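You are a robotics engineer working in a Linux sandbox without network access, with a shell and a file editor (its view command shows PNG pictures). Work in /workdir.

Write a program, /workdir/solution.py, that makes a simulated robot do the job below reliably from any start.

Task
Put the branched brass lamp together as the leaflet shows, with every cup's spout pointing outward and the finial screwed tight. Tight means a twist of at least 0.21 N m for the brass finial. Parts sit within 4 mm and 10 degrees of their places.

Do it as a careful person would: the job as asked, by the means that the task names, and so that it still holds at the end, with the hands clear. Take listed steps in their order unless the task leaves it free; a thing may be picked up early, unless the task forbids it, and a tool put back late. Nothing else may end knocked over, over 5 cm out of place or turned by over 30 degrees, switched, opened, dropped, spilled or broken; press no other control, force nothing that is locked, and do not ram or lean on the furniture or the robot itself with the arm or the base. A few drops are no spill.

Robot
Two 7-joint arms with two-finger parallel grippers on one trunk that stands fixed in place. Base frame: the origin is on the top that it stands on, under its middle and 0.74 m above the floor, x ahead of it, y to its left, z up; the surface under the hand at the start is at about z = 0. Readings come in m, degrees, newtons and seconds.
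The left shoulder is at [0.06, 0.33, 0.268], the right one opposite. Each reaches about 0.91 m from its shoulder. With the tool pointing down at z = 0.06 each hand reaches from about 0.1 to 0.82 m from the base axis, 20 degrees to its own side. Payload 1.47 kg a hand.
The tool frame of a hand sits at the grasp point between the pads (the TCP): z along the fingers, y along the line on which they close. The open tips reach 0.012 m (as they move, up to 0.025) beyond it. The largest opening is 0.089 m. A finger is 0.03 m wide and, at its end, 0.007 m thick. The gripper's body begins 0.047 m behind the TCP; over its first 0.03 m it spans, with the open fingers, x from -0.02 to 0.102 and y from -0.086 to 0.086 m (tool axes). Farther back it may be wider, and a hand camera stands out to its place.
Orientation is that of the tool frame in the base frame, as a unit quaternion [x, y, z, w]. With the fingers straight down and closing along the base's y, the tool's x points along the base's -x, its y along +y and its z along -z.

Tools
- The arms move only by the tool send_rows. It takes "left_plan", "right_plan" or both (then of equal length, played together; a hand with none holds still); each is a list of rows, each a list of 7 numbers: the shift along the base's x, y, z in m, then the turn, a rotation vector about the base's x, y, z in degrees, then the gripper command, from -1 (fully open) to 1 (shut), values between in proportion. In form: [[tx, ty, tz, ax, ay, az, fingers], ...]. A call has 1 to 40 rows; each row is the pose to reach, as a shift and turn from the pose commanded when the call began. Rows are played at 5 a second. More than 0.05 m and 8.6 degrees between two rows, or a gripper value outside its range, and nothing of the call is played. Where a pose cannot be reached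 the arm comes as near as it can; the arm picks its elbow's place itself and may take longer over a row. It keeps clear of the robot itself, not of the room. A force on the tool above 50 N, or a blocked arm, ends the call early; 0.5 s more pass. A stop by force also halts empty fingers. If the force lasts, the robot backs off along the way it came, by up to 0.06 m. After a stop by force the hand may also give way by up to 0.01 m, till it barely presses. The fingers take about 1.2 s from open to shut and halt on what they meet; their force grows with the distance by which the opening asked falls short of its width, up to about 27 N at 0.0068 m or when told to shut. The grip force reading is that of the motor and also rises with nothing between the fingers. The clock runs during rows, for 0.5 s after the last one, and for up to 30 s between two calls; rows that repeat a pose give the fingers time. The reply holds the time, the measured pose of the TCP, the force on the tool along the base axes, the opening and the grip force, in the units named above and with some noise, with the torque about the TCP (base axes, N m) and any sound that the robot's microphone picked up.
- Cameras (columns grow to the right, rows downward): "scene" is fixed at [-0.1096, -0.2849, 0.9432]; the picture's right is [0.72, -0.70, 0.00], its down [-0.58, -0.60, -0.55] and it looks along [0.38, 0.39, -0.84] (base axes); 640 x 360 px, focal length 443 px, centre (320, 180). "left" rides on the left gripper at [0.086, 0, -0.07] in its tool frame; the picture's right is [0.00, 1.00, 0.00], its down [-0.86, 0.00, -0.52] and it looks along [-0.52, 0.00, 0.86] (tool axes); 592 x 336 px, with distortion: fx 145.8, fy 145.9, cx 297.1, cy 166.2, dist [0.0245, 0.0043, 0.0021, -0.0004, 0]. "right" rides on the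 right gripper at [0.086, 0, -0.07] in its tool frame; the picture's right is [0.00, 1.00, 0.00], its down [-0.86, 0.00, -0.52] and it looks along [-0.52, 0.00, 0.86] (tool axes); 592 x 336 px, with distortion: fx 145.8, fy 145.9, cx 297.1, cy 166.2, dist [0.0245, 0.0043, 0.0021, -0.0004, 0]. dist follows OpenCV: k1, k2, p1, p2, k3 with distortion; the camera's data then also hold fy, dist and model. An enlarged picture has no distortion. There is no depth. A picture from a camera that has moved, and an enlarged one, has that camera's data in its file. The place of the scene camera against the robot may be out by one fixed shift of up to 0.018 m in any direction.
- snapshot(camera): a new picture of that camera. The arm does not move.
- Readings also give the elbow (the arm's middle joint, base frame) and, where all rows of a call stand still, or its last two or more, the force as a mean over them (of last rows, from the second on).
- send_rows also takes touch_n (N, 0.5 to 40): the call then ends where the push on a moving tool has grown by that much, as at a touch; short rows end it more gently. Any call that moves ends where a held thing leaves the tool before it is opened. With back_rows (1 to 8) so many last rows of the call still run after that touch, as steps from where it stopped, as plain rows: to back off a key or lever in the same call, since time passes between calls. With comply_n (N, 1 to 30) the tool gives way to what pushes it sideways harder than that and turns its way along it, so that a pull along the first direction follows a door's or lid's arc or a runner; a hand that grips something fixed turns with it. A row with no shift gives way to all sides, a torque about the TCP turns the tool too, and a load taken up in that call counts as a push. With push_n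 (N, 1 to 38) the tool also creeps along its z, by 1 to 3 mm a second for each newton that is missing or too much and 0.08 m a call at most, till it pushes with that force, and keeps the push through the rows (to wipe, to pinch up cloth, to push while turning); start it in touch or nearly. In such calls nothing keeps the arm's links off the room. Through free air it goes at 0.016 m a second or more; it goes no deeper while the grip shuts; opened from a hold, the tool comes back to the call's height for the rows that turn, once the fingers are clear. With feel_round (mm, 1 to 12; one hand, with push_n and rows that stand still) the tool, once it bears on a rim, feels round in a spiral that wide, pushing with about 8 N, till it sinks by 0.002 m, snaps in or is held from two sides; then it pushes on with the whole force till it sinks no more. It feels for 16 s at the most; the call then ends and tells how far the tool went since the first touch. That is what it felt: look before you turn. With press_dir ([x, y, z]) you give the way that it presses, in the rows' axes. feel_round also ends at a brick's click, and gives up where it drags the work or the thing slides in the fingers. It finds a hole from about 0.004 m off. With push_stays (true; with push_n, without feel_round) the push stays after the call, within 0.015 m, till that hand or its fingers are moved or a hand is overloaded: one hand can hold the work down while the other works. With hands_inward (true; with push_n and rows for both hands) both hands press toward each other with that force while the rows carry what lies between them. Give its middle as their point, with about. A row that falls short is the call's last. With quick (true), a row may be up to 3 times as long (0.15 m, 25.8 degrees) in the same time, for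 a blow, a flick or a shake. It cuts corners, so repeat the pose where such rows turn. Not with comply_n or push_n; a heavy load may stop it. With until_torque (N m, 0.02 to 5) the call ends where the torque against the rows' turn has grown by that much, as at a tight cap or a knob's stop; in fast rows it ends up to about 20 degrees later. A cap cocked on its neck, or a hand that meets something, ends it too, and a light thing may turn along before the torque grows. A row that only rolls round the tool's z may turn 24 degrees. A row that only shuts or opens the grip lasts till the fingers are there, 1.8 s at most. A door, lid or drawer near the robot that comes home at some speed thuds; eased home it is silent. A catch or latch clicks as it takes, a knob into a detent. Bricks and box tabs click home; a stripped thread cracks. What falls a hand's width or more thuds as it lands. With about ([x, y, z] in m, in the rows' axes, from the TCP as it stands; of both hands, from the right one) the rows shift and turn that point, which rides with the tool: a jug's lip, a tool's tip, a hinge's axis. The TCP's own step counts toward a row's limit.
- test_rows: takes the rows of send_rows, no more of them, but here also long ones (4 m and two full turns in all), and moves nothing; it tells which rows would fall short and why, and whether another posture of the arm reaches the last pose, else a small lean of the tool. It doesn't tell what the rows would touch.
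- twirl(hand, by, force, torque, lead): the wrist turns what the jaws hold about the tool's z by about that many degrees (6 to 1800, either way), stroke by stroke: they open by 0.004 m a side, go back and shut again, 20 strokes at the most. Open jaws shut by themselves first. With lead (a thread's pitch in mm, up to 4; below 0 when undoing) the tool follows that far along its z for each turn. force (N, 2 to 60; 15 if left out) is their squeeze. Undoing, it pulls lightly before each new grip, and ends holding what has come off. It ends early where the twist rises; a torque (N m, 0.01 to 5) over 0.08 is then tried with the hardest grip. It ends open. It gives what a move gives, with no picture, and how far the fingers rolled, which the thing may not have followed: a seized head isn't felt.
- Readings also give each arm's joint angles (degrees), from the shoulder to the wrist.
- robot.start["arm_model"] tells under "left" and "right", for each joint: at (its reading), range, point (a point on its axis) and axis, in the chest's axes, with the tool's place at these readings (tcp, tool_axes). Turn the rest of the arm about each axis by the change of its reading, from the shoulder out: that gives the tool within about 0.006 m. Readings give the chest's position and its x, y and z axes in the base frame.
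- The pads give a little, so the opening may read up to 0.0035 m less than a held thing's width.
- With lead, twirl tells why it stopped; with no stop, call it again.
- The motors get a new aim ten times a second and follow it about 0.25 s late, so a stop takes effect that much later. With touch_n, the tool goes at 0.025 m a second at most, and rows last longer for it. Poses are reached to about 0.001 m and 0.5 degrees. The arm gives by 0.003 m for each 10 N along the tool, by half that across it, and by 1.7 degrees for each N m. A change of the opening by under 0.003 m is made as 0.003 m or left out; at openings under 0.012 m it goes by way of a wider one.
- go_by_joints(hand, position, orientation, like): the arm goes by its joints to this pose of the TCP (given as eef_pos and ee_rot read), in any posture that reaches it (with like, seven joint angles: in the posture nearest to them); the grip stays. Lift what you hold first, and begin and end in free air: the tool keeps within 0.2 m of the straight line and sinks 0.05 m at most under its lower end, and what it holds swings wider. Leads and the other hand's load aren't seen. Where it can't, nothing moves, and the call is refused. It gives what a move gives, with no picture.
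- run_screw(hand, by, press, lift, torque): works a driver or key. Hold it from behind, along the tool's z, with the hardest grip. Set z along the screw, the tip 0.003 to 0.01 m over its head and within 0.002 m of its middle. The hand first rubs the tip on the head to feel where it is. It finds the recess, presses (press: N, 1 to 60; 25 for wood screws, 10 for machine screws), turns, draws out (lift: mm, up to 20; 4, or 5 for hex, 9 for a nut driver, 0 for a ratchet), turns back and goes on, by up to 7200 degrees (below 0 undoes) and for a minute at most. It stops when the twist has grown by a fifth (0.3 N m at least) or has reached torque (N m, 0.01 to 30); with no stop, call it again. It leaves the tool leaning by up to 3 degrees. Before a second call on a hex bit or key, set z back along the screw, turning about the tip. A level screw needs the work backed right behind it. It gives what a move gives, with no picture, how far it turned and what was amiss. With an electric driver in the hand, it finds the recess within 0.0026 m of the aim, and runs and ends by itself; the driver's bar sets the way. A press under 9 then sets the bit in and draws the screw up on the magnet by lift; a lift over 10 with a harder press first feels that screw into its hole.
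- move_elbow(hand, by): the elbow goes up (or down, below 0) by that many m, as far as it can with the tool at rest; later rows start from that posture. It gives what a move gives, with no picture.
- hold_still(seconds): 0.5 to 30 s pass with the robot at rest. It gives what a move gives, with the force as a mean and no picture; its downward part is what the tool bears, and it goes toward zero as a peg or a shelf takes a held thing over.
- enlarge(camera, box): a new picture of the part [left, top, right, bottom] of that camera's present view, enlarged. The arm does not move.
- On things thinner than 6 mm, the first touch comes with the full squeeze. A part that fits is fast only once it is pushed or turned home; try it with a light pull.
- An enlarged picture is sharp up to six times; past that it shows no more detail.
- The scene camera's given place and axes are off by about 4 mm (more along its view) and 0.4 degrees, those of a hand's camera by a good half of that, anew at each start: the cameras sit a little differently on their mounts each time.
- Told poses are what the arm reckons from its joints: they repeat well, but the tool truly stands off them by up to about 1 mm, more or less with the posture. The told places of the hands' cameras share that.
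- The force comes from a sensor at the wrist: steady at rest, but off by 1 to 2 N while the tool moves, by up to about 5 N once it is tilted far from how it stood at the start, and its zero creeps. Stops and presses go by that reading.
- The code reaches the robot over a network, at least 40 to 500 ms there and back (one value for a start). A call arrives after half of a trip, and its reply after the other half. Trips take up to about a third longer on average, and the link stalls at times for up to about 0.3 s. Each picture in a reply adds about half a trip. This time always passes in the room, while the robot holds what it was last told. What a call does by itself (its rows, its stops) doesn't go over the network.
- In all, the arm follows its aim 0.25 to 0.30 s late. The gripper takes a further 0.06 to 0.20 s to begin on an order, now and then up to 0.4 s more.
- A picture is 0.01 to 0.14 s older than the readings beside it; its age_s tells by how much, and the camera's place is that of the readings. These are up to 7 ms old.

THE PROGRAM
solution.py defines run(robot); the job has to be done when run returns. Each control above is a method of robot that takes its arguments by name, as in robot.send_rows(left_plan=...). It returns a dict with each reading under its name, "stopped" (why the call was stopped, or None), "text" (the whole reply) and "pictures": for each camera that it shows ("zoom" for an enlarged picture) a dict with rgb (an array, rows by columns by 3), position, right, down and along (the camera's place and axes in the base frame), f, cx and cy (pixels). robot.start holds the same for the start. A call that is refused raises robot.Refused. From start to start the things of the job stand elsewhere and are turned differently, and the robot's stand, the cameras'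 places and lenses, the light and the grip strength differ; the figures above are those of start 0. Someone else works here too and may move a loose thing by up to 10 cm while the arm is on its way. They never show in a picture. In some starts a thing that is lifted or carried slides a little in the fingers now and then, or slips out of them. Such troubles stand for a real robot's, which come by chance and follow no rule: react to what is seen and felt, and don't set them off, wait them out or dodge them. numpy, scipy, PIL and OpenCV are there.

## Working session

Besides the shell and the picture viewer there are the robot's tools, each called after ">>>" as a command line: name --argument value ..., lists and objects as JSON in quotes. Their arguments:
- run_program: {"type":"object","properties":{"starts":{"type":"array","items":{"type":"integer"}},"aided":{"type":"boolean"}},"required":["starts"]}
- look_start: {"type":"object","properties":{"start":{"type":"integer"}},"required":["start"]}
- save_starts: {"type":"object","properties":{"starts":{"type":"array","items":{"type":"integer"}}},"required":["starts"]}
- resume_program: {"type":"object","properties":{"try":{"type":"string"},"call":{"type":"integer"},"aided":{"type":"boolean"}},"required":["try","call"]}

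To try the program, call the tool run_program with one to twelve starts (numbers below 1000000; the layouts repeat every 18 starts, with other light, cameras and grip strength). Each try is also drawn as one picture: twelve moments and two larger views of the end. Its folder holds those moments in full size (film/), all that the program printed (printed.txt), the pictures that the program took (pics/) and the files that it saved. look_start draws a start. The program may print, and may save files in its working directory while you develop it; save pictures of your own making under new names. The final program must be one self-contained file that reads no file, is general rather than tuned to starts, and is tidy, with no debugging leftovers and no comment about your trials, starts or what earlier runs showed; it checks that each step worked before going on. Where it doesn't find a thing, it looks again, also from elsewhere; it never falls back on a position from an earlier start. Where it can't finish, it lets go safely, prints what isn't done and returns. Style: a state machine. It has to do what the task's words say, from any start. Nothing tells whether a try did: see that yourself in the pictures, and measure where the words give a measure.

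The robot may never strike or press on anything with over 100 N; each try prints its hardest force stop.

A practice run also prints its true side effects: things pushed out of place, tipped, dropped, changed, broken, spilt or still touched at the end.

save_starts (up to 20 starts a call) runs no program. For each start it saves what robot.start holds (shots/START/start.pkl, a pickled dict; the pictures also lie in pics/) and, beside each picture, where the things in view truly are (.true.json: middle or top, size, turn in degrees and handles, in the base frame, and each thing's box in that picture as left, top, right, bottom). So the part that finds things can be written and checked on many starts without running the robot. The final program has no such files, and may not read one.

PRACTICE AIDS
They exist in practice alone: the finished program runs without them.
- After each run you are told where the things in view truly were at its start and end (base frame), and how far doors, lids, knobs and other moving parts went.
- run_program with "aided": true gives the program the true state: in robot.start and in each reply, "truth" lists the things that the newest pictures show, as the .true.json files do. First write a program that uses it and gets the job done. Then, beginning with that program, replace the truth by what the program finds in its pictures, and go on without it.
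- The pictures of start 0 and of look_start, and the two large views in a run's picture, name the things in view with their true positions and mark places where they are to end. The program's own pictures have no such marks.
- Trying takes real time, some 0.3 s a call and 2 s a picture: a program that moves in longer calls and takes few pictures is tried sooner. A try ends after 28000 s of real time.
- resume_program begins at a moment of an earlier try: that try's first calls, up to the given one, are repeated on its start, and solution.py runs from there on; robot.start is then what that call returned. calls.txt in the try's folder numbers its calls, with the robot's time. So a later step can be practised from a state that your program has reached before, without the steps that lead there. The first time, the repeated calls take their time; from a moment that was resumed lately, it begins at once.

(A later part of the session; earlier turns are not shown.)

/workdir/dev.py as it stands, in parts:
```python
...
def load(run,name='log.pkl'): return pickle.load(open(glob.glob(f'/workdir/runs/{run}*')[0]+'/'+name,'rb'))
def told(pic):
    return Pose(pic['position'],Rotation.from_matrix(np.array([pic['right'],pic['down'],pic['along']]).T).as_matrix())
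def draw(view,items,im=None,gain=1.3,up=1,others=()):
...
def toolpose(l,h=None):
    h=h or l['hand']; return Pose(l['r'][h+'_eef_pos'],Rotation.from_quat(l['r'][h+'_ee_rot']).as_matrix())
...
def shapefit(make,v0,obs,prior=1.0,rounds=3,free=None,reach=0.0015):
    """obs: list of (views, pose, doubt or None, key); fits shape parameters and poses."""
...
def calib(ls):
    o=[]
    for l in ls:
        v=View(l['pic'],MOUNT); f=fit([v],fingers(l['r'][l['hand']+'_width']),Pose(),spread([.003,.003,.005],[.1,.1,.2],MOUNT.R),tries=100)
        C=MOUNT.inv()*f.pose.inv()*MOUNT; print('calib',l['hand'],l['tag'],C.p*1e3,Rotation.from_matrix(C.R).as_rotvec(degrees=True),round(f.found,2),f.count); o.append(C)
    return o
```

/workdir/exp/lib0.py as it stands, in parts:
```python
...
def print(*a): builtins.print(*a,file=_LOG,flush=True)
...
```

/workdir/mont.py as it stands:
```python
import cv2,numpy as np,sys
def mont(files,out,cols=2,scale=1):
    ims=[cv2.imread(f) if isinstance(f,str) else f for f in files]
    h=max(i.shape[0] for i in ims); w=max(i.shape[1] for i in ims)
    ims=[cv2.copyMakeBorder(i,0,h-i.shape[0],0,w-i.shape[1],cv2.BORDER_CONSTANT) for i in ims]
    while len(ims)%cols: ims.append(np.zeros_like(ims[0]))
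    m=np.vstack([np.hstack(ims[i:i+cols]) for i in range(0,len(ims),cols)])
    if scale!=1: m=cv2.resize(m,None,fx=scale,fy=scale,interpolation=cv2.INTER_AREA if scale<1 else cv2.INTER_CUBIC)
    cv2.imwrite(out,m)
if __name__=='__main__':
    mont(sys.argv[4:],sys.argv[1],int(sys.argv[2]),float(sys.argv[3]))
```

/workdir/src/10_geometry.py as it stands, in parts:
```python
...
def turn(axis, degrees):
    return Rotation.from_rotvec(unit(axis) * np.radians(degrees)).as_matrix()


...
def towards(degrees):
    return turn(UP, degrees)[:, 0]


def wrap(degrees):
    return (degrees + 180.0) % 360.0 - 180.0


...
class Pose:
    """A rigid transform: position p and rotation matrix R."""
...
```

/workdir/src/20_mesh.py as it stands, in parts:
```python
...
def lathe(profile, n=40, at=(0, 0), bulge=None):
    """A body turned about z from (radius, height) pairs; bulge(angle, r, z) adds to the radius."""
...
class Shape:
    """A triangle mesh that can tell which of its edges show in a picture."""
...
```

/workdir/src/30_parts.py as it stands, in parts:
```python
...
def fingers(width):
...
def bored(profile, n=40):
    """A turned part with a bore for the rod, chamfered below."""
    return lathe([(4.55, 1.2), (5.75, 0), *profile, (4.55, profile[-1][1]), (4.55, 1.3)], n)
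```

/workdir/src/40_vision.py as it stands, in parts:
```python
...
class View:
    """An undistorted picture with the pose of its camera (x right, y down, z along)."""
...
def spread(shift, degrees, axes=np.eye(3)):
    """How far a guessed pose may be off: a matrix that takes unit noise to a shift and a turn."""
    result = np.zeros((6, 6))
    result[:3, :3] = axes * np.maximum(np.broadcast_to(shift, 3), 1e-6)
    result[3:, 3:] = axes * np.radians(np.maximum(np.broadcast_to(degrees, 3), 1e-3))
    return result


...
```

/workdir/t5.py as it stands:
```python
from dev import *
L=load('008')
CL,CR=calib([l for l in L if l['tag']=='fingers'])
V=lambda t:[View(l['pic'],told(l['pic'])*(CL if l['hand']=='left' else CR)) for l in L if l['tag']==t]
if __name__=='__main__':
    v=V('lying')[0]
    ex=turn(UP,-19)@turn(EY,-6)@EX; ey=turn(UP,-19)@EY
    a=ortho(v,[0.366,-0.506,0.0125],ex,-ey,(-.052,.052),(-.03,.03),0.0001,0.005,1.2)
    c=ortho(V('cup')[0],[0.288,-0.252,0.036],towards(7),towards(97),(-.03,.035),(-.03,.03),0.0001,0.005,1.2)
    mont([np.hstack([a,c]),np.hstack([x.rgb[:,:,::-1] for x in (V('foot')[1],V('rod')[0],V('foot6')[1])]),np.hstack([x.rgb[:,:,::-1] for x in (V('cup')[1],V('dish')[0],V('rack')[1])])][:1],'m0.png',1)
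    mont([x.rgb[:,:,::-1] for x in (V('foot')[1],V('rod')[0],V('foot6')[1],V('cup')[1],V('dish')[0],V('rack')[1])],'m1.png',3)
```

View /workdir/m0.png

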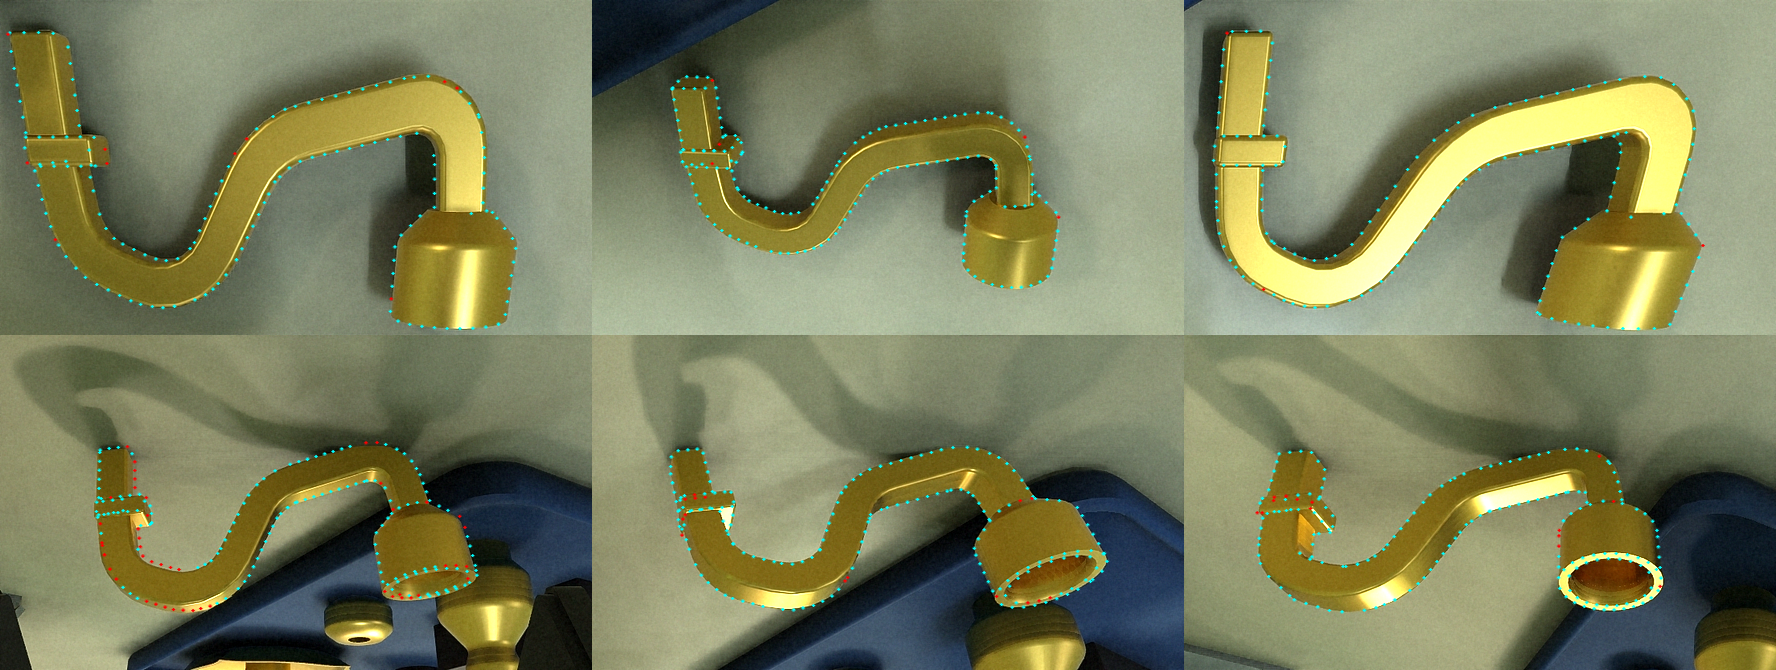

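View /workdir/m1.png

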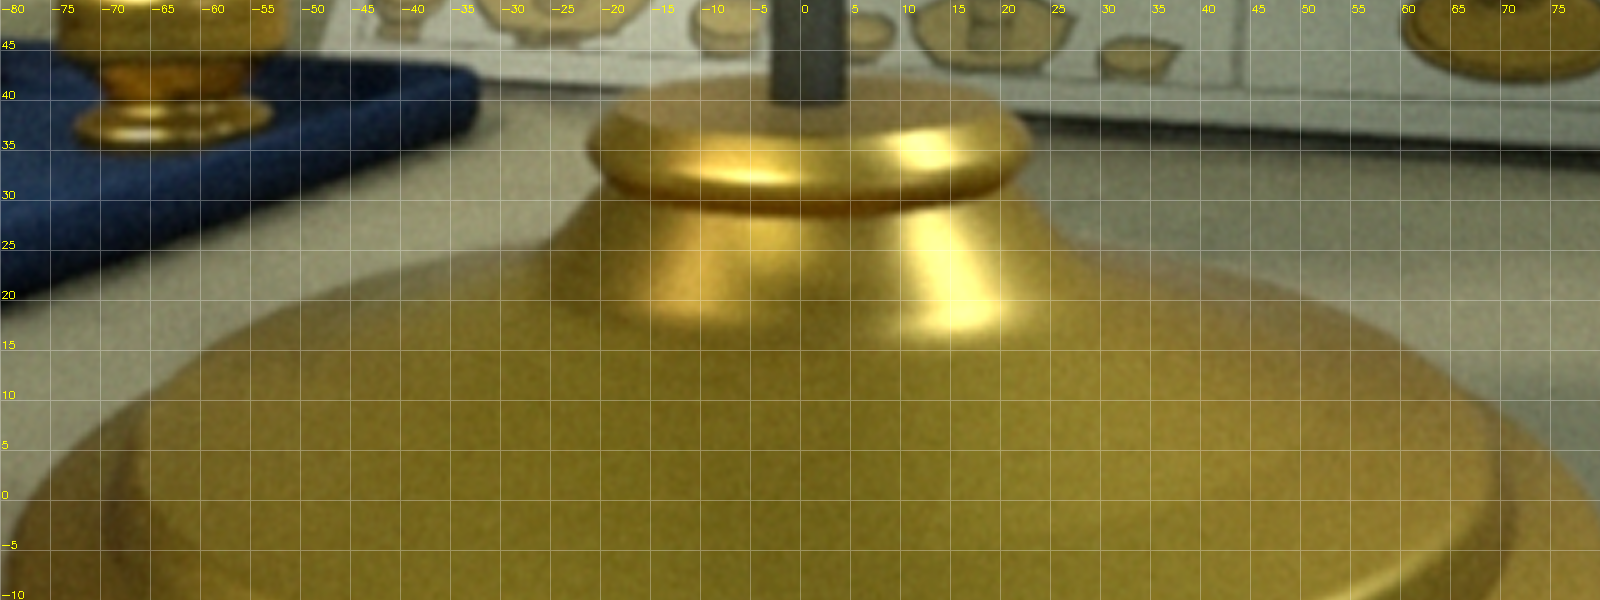

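```bash
cd /workdir; cat > t7.py <<'E'
from t5 import *
L7=load('007'); D={}
for l in L7: D.setdefault(l['tag'],[]).append(l)
def avg(cs): return Pose(np.median([c.p for c in cs],0))
C7={'left':avg(calib([D[n+' own'][0] for n in('thick','slim','ring','cup')])),'right':avg(calib([D[n+' own'][-1] for n in('dish','bead','finial','cup')]))}
zg=dict(thick=.0438,hub=.0314,slim=.0649,ring=.0294,cup=.047,dish=.0416,bead=.0317,finial=.037)
def obs7(n,yaw=0):
    out=[]
    for t in('side','below','own'):
        l=D[n+' '+t][0]; h=l['hand'] if t=='own' else ('left' if l['hand']=='right' else 'right')
        T=toolpose(l,h); v=View(l['pic'],told(l['pic'])*C7[l['hand']],[(fingers(l['r'][h+'_width']),T)])
        out.append(([v],Pose(T.p-[0,0,zg[n]-.004]-(T.R[:,0]*.004 if n=='cup' else 0),turn(UP,T.yaw+yaw)),spread(.0015,[1,1,2 if n in('cup','dish') else .01]),0))
    return out
PR=dict(thick=[(17.5,0),(17.5,3.5),(12,8),(12,9.5),(20,17),(20,29),(11.6,38.5),(11.6,40.5),(16.5,46),(16.5,50)],
 slim=[(12,0),(12,5.5),(8.7,10),(10.2,31.5),(15,41),(15,52),(10.5,56),(10.5,60)],ring=[(10.5,0),(20,3),(20,11),(10.5,14)],
 bead=[(10,0),(14,3.5),(14,12.5),(10,16)],hub=[(26,0),(29,3),(29,19.4),(28.4,20)],finial=[(11.2,0),(11.2,5),(16,11),(16,23),(7.3,34.5),(8.8,40.5),(1,64)])
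ims=[]
for n,p in PR.items():
    p=np.array(p,float); free=np.ones(p.shape,bool); free[0,1]=False
    if n!='finial': free[-1,1]=False
    def make(v,k=0):
        q=p.copy(); q[free]=v
        return Shape([bored([tuple(x) for x in q]) if n!='finial' else lathe([(4.55,1.2),(5.75,0),*q])])
    o=obs7(n)+([([View(l['pic'],told(l['pic'])*C7[l['hand']]) for l in D[n+' before']],Pose({'thick':[.434,.265,.004],'slim':[.431,.45,.004],'ring':[.33,.253,.004],'hub':[.434,.36,.004],'bead':[.438,-.255,.004],'finial':[.438,-.325,.004]}[n]),spread([.001,.001,.0003],.01),0)])
    v,poses=shapefit(make,p[free],o,prior=.6); q=p.copy(); q[free]=v; print(n,[tuple(x) for x in np.round(q,1).tolist()],poses[-1].p)
    ims+=[draw(o[i][0][0],[(make(v),poses[i])])[:,130:460] for i in(1,2)]
mont(ims,'m0.png',6,.9)
E
python3 t7.py
cat > t8.py <<'E'
exec(open('t7.py').read().split('PR=dict')[0].replace('calib(','(lambda ls:[Pose(np.array([.0007,-.0025,.0]))]) and calib('))
# cup
def mkcup(v,k=0):
    tip,wd,pw,zr,rr,z1,r2,z2,z3,rs,th=v
    def bul(a,r,z):
        d=np.abs(wrap(np.degrees(a))); return tip*np.clip(1-d/(wd*10),0,1)**pw*np.clip((z-z3)/(zr-z3),0,1)*(r>12)
    return Shape([lathe([(rs-1,0),(rs,1),(rs,z3),(r2,z2),(rr,z1),(rr,zr),(rr-th,zr),(rr-th-.5,z1),(10,z2)],60,bulge=bul)])
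o=obs7('cup',0)[1:]+[(V('cup'),Pose(np.array([0.288,-0.252,0.004])-.0045*towards(7),turn(UP,7)),spread([.001,.001,.0005],[.5,.5,2]),0)]
v,ps=shapefit(mkcup,[9.5,5.5,2.4,32,21,25,18.5,21,16.5,8,1.8],o,rounds=4,prior=.7); print(np.round(v,2),ps[-1].p)
ims=[draw(o[i][0][j],[(mkcup(v),ps[i])]) for i,j in((0,0),(1,0),(2,1))]
def mkdish(v,k=0):
    tip,wd,pw,zr,rr,r1,z1,r0,th,rb=v
    def bul(a,r,z):
        d=np.abs((np.degrees(a)+36)%72-36); return tip*np.clip(1-d/(wd*10),0,1)**pw*np.clip((z-z1)/(zr-z1),0,1)*(r>30)
    return Shape([lathe([(4.55,1.2),(5.75,0),(r0,0),(r1,z1),(rr,zr),(rr-th,zr),(r1-2,z1+1),(rb,4),(rb,24),(4.55,24),(4.55,1.3)],90,bulge=bul)])
o=[(V('dish'),Pose([0.381,-0.231,0.004],turn(UP,-83)),spread([.003,.003,.0003],[.1,.1,3]),0),
   ([View(l['pic'],told(l['pic'])*C7['right']) for l in D['dish before']],Pose([0.422,-0.15,0.004],turn(UP,-90)),spread([.003,.003,.0003],[.1,.1,3]),0)]
v,ps=shapefit(mkdish,[8,2,2,13.5,48,42,5,20,2.2,12],o,rounds=5,prior=1,reach=.003); print(np.round(v,2),ps[0].p,ps[1].p,ps[1].yaw)
ims+=[draw(o[i][0][j],[(mkdish(v),ps[i])]) for i,j in((0,0),(0,1),(1,0))]
p=np.array([(74,0),(74,5),(71,8),(66,8.5),(65,12),(56,15),(27,23),(19.5,32),(22,35.5),(19,40)],float); free=np.ones(p.shape,bool); free[0]=False; free[-1,1]=False
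def mkfoot(v,k=0):
    q=p.copy(); q[free]=v[:-3]
    return Shape([lathe(q,72),lathe([(v[-1],39),(v[-1],220),(v[-1],v[-2]-1.2),(v[-3],v[-2])],16)])
o=[(V('foot')+V('foot6')+V('rod'),Pose([0.328,-0.012,0]),spread([.001,.001,.0003],.01),0)]
v,ps=shapefit(mkfoot,np.r_[p[free],2.8,236,4],o,rounds=4); q=p.copy(); q[free]=v[:-3]; print([tuple(x) for x in np.round(q,1).tolist()],v[-3:],ps[0].p)
ims+=[draw(w,[(mkfoot(v),ps[0])]) for w in (V('foot')[0],V('foot')[2],V('rod')[2])]
mont(ims,'m1.png',3)
E
python3 t8.py | tail -6
```

```text
calib left fingers [ 0.8811  1.4414 -3.5923] [-0.0032  0.017   0.0931] 0.97 62
calib right fingers [ 3.9356 -1.4618 -3.2673] [-0.0001 -0.0099 -0.0645] 0.87 62
calib left thick own [-0.3777  1.2597  0.0469] [ 0.0163 -0.0508 -0.0713] 0.74 141
calib left slim own [-0.378   1.111  -0.6801] [ 0.0201 -0.0429 -0.0567] 0.8 158
calib left ring own [-0.4026  1.2491 -0.587 ] [ 0.0098 -0.0332 -0.0327] 0.79 142
calib left cup own [-0.4758  1.1501 -1.8647] [ 0.034  -0.024  -0.0759] 0.85 137
calib right dish own [ 0.8973 -0.2719  5.331 ] [ 0.0148  0.0151 -0.0008] 0.9 155
calib right bead own [ 0.9587 -0.5309  3.8795] [ 0.019  -0.0227 -0.0323] 0.91 150
calib right finial own [ 0.923  -0.5519  3.834 ] [ 0.0201 -0.0145 -0.0522] 0.85 141
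calib right cup own [ 0.8609 -0.4285  3.8141] [ 0.0289  0.0147 -0.0956] 0.92 124
rms 0.7422753645951521 inl 0.9655913978494624
thick [(18.0, 0.0), (17.7, 4.1), (12.2, 7.4), (12.5, 9.3), (20.6, 17.0), (20.7, 28.9), (12.0, 38.3), (11.6, 41.5), (16.8, 45.8), (17.1, 50.0)] [0.434  0.2637 0.005 ]
rms 0.6006356528647647 inl 0.9868852459016394
slim [(12.3, 0.0), (12.4, 5.8), (8.9, 10.1), (10.3, 31.7), (15.7, 41.4), (15.6, 52.2), (9.8, 56.7), (11.1, 60.0)] [0.4302 0.449  0.0051]
rms 0.8048638004732341 inl 0.9474153297682709
ring [(11.4, 0.0), (20.7, 2.8), (20.4, 11.3), (10.4, 14.0)] [0.3294 0.2522 0.005 ]
rms 0.5234567340665749 inl 0.990228013029316
bead [(10.0, 0.0), (14.3, 3.4), (14.1, 12.7), (10.2, 16.0)] [ 0.439  -0.2545  0.0049]
rms 0.5088265608073749 inl 0.990909090909091
hub [(26.0, 0.0), (29.1, 2.9), (29.1, 19.3), (28.5, 20.0)] [0.4333 0.3592 0.0045]
rms 0.5919458960608721 inl 0.9849726775956285
finial [(11.1, 0.0), (11.0, 5.0), (16.0, 11.2), (15.9, 23.5), (7.1, 34.4), (8.9, 40.7), (1.5, 63.3)] [ 0.4392 -0.3249  0.0039]
rms 1.0532266722759565 inl 0.8729838709677419
[10.55  6.53  4.   32.27 20.89 25.8  18.95 21.46 16.81  8.03  2.  ] [ 0.2833 -0.2533  0.0039]
rms 0.6910879930182968 inl 0.9606879606879607
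[ 6.86  2.88  2.95 14.33 48.48 42.    5.   20.    2.2  12.26] [ 0.3813 -0.2317  0.0037] [ 0.4231 -0.1488  0.0059] -109.26640499592098
rms 1.2259899793878877 inl 0.8356164383561644
[(74.0, 0.0), (73.1, 6.6), (71.0, 7.9), (65.8, 8.4), (64.1, 12.7), (55.8, 14.4), (27.0, 22.7), (19.3, 31.8), (21.3, 35.2), (19.1, 40.0)] [  2.6326 235.0795   3.7156] [ 0.3269 -0.0141  0.0011]
```

View /workdir/m0.png

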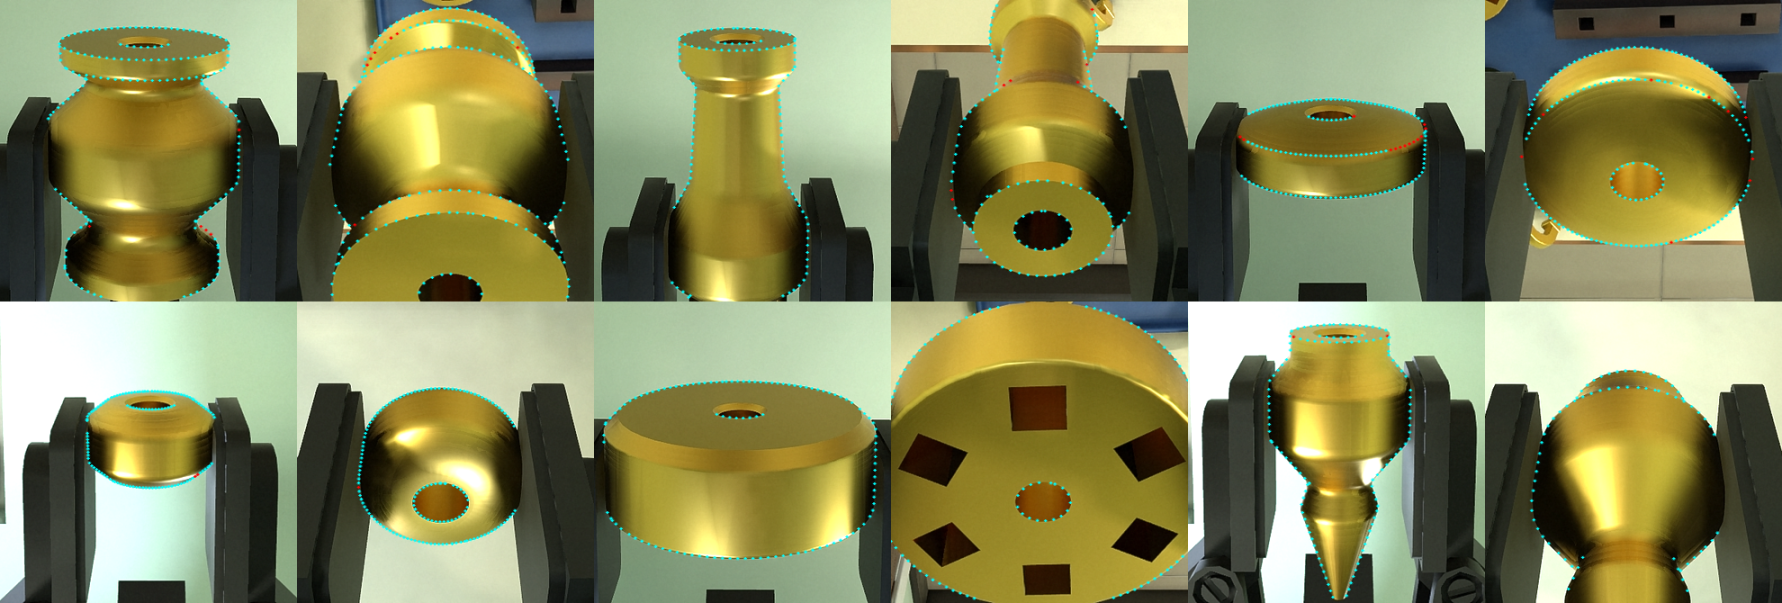

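View /workdir/m1.png

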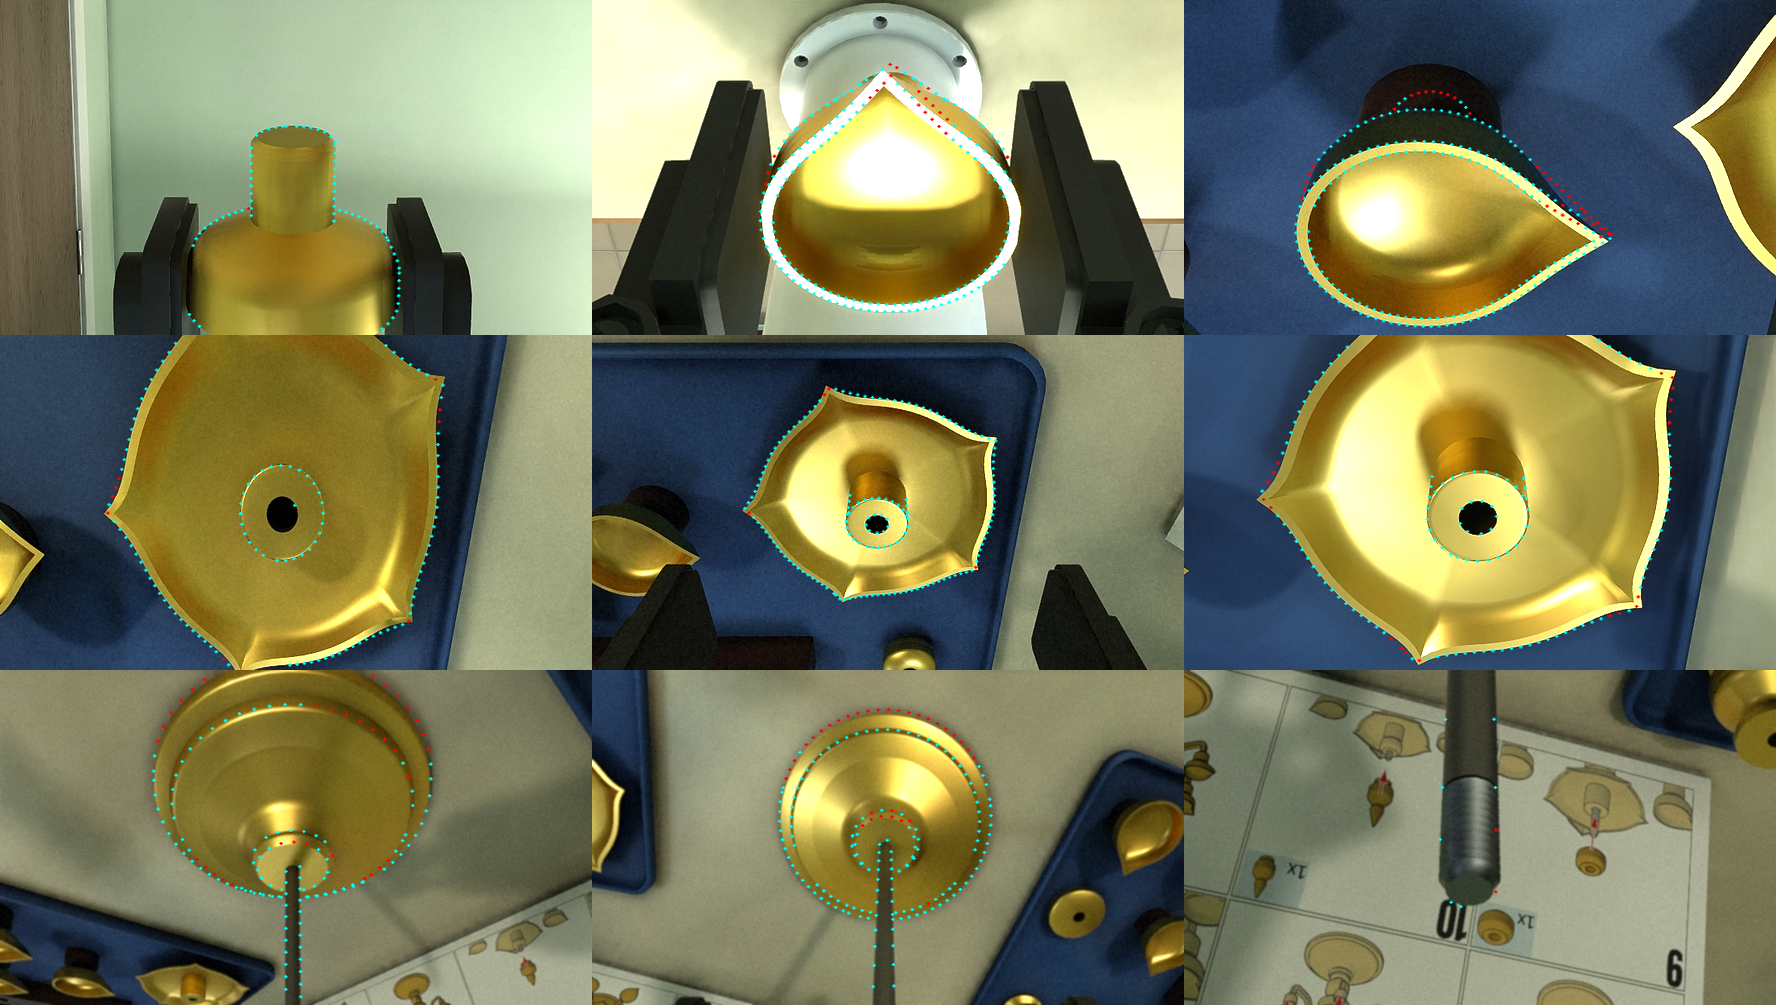

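```bash
cd /workdir; python3 - <<'E'
s=open('t8.py').read()
s=s.replace("tip*np.clip(1-d/(wd*10),0,1)**pw*np.clip((z-z3)/(zr-z3),0,1)*(r>12)","tip*np.exp(-d/wd)*np.clip((z-z3)/(zr-z3),0,1)**pw*(r>12)").replace("[9.5,5.5,2.4,32,21,25,18.5,21,16.5,8,1.8]","[9.5,12.5,1.5,32,21,25.8,19,21.5,16.8,8,1.9]").replace("],60,bulge","],72,bulge")
s=s.replace("tip*np.clip(1-d/(wd*10),0,1)**pw*np.clip((z-z1)/(zr-z1),0,1)*(r>30)","tip*np.exp(-d/wd)*np.clip((z-z1)/(zr-z1),0,1)*(r>30)").replace("[8,2,2,13.5,48,42,5,20,2.2,12]","[8,7,2,14,48,42,5,20,2.2,12.2]").replace("turn(UP,-90)),spread([.003,.003,.0003],[.1,.1,3])","turn(UP,-109)),spread([.003,.003,.0003],[.1,.1,3])").replace("turn(UP,-83)","turn(UP,-102)")
s=s.split("p=np.array([(74")[0]+"mont(ims,'m1.png',3,.8)"
open('t8.py','w').write(s)
E
python3 t8.py | tail -4
```

```text
rms 0.9614190883385954 inl 0.9374379344587885
[ 9.78 14.65  1.26 32.35 20.71 25.88 19.18 21.92 16.7   7.97  2.02] [ 0.2831 -0.2533  0.0039]
rms 0.5408094231248345 inl 1.0
[ 8.19  6.4   2.   14.16 48.3  42.    5.   20.    2.2  12.27] [ 0.3813 -0.2316  0.0039] [ 0.4231 -0.1487  0.0062] -107.87955436403116
```

View /workdir/m1.png

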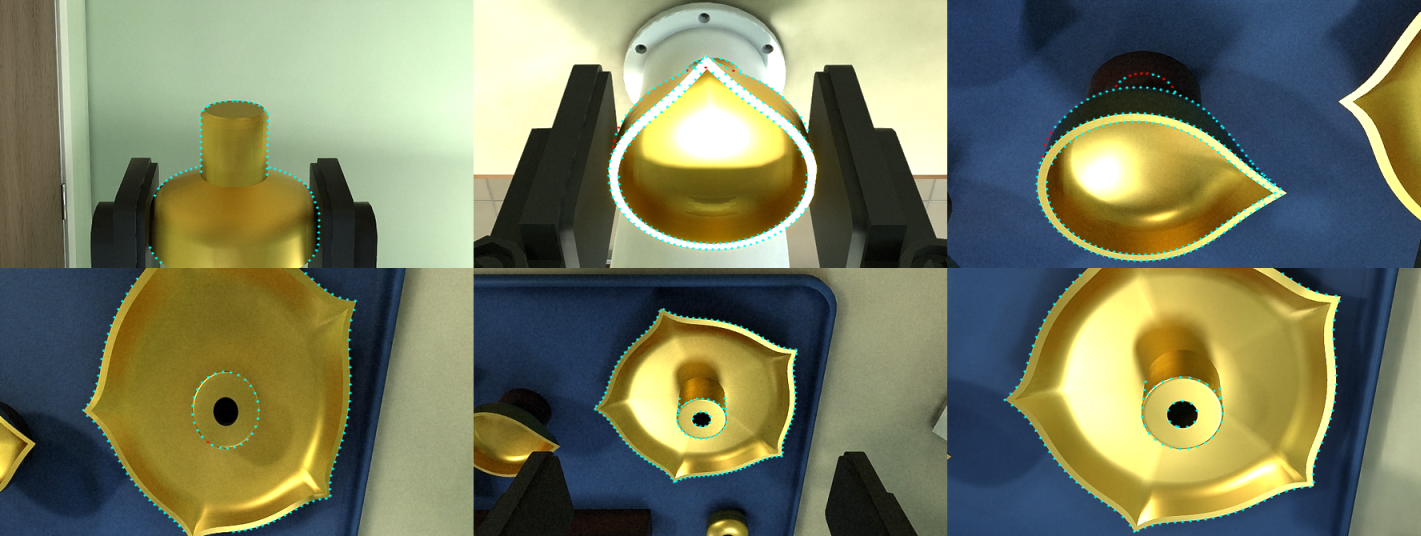

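```bash
cd /workdir; ls; ls src exp runs shots; wc -l src/* dev.py exp/*; cat src/10_geometry.py src/20_mesh.py src/30_parts.py
```

```text
dev.py
devu.py
exp
m0.png
m1.png
mont.py
pics
runs
shots
solution.py
src
start0
t1.py
t2.py
t3.py
t4.py
t5.py
t6.py
t7.py
t8.py
exp:
e1.py
e2.py
e3.py
e4.py
e5.py
kin0.py
lib0.py

runs:
002_start7
003_start4
004_start7
005_start3
006_start7
007_start5
008_start3

shots:
0
1
10
11
12
13
14
15
16
17
2
3
4
5
6
7
8
9

src:
10_geometry.py
20_mesh.py
30_parts.py
40_vision.py
   81 src/10_geometry.py
   86 src/20_mesh.py
   33 src/30_parts.py
  161 src/40_vision.py
   70 dev.py
   20 exp/e1.py
   17 exp/e2.py
   29 exp/e3.py
   32 exp/e4.py
   45 exp/e5.py
   35 exp/kin0.py
   70 exp/lib0.py
  679 total
import cv2
import numpy as np
from scipy.spatial.transform import Rotation

MM = 0.001
EX, EY, UP = np.eye(3)


# ---------------------------------------------------------------- geometry

def unit(v):
    v = np.asarray(v, float)
    return v / np.maximum(np.linalg.norm(v, axis=-1, keepdims=True), 1e-12)


def turn(axis, degrees):
    return Rotation.from_rotvec(unit(axis) * np.radians(degrees)).as_matrix()


def heading(v):
    return float(np.degrees(np.arctan2(v[1], v[0])))


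def towards(degrees):
    return turn(UP, degrees)[:, 0]


def wrap(degrees):
    return (degrees + 180.0) % 360.0 - 180.0


def angle(a, b):
    return float(np.degrees(np.arccos(np.clip(unit(a) @ unit(b), -1, 1))))


def swing(a, b):
    """The smallest rotation that takes direction a to direction b."""
    axis = np.cross(a, b)
    if np.linalg.norm(axis) < 1e-9:
        axis = np.cross(a, EX if abs(unit(a)[0]) < 0.9 else EY)
    return turn(axis, angle(a, b))


def level(v):
    return np.asarray(v, float) * [1, 1, 0]


class Pose:
    """A rigid transform: position p and rotation matrix R."""

    def __init__(self, p=(0, 0, 0), R=np.eye(3)):
        self.p = np.array(p, float)
        self.R = np.array(R, float)

    def __call__(self, points):
        return np.asarray(points) @ self.R.T + self.p

    def __mul__(self, other):
        return Pose(self(other.p), self.R @ other.R)

    def inv(self):
        return Pose(-self.R.T @ self.p, self.R.T)

    def shifted(self, by):
        return Pose(self.p + by, self.R)

    def turned(self, R, about):
        return Pose(R @ (self.p - about) + about, R @ self.R)

    def degrees_to(self, other):
        return float(np.degrees(Rotation.from_matrix(other.R @ self.R.T).magnitude()))

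    @property
    def tilt(self):
        return angle(self.R[:, 2], UP)

    @property
    def yaw(self):
        return heading(self.R[:, 0])


# ---------------------------------------------------------------- shapes

def loft(rings):
    """Vertices and triangles of a capped tube through closed rings of points (mm)."""
    rings = np.asarray(rings, float)
    count, n = rings.shape[:2]
    points = np.vstack([rings.reshape(-1, 3), rings[0].mean(0), rings[-1].mean(0)]) * MM
    a = np.arange(n)
    b = (a + 1) % n
    faces = [np.c_[b, a, np.full(n, count * n)],
             np.c_[a + (count - 1) * n, b + (count - 1) * n, np.full(n, count * n + 1)]]
    for k in np.arange(count - 1) * n:
        faces += [np.c_[k + a, k + b, k + n + b], np.c_[k + a, k + n + b, k + n + a]]
    faces = np.vstack(faces)
    if np.linalg.det(points[faces]).sum() < 0:
        faces = faces[:, ::-1]
    return points, faces


def lathe(profile, n=40, at=(0, 0), bulge=None):
    """A body turned about z from (radius, height) pairs; bulge(angle, r, z) adds to the radius."""
    a = np.arange(n) * 2 * np.pi / n
    rings = []
    for r, z in profile:
        radius = r + (bulge(a, r, z) if bulge else 0)
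        rings.append(np.c_[at[0] + radius * np.cos(a), at[1] + radius * np.sin(a), np.full(n, z)])
    return loft(rings)


def box(x, y, z):
    return loft([[(x[0], y[0], h), (x[1], y[0], h), (x[1], y[1], h), (x[0], y[1], h)] for h in z])


class Shape:
    """A triangle mesh that can tell which of its edges show in a picture."""

    def __init__(self, pieces, openings=(), crease=55):
        starts = np.cumsum([0] + [len(p) for p, _ in pieces])
        self.points = np.vstack([p for p, _ in pieces])
        self.faces = np.vstack([f + s for (_, f), s in zip(pieces, starts)])
        corners = self.points[self.faces]
        self.normals = unit(np.cross(corners[:, 1] - corners[:, 0], corners[:, 2] - corners[:, 0]))
        sides = np.sort(self.faces[:, [0, 1, 1, 2, 2, 0]].reshape(-1, 2), axis=1)
        order = np.lexsort(sides.T)
        self.edges = sides[order[::2]]
        first, second = order[::2] // 3, order[1::2] // 3
        self.flanks = np.stack([self.normals[first], self.normals[second]], 1)
        self.convex = np.einsum('ij,ij->i', self.normals[first],
                                corners[second].mean(1) - corners[first].mean(1)) < 0
        bend = np.einsum('ij,ij->i', self.flanks[:, 0], self.flanks[:, 1])
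        self.sharp = self.convex & (bend < np.cos(np.radians(crease)))
        for outline in openings:
            n = len(outline)
            ring = len(self.points) + np.arange(n)
            self.points = np.vstack([self.points, np.asarray(outline) * MM])
            self.edges = np.vstack([self.edges, np.c_[ring, np.roll(ring, -1)]])
            self.flanks = np.concatenate([self.flanks, np.tile(UP, (n, 2, 1))])
            self.convex = np.r_[self.convex, np.ones(n, bool)]
            self.sharp = np.r_[self.sharp, np.ones(n, bool)]
        self.middle = (self.points.min(0) + self.points.max(0)) / 2
        self.radius = np.linalg.norm(self.points - self.middle, axis=1).max()

    def outline(self, eye, spacing):
        """Evenly spaced samples (edge number, share along it) of the edges that show from eye."""
        a, b = self.points[self.edges[:, 0]], self.points[self.edges[:, 1]]
        sight = unit(eye - (a + b) / 2)
        facing = np.einsum('ijk,ik->ij', self.flanks, sight)
        rim = self.convex & (facing[:, 0] * facing[:, 1] < 0)
        shown = np.flatnonzero(rim | (self.sharp & (facing.min(1) > 0.1)))
        length = np.linalg.norm(np.cross(b - a, sight)[shown], axis=1)
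        ends = np.cumsum(length)
        at = np.arange(spacing / 2, ends[-1], spacing)
        k = np.searchsorted(ends, at)
        return shown[k], 1 - (ends[k] - at) / length[k], rim[shown[k]]

    def cloud(self, spacing):
        """Points spread over the surface, about spacing apart."""
        corners = self.points[self.faces]
        area = np.linalg.norm(np.cross(corners[:, 1] - corners[:, 0], corners[:, 2] - corners[:, 0]), axis=1) / 2
        rng = np.random.default_rng(0)
        count = int(8 * area.sum() / spacing ** 2)
        picked = corners[rng.choice(len(area), count, p=area / area.sum())]
        points = np.einsum('ij,ijk->ik', rng.dirichlet(np.ones(3), count), picked)
        return points[np.unique(np.round(points / spacing), axis=0, return_index=True)[1]]


def slab(half, z, y, corner):
    """A plate across y with rounded corners."""
    outline = []
    for k, (sx, h) in enumerate([(1, z[1] - corner), (-1, z[1] - corner), (-1, z[0] + corner), (1, z[0] + corner)]):
        for a in np.radians(90 * k + np.array([0, 30, 60, 90])):
            outline.append((sx * (half - corner) + corner * np.cos(a), h + corner * np.sin(a)))
    return loft([[(x, side, h) for x, h in outline] for side in y])


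def tip_reach(width):
    """How far the fingertips stand beyond the TCP at an opening."""
    return float(np.interp(width / MM, [0, 15, 30, 45, 60, 75, 88.8], [24.6, 25.1, 24.8, 23.4, 21, 17.1, 12.2])) * MM


def fingers(width):
    tip = tip_reach(width) / MM
    pieces = []
    for side in (-1, 1):
        y = side * (width / MM / 2 + np.array([0, 2.2, 7.35, 13.7]))
        pieces += [slab(14.7, (tip - 44.8, tip - 1.4), y[:2], 2.7),
                   slab(15, (tip - 46, tip + 0.1), y[1:3], 2.15),
                   slab(8.2, (tip - 50, tip - 10), y[2:], 3.2)]
    return Shape(pieces, crease=120)


MOUNT = Pose([0.086, 0, -0.07], turn(EY, -31.17) @ turn(UP, 90))


def bored(profile, n=40):
    """A turned part with a bore for the rod, chamfered below."""
    return lathe([(4.55, 1.2), (5.75, 0), *profile, (4.55, profile[-1][1]), (4.55, 1.3)], n)
```

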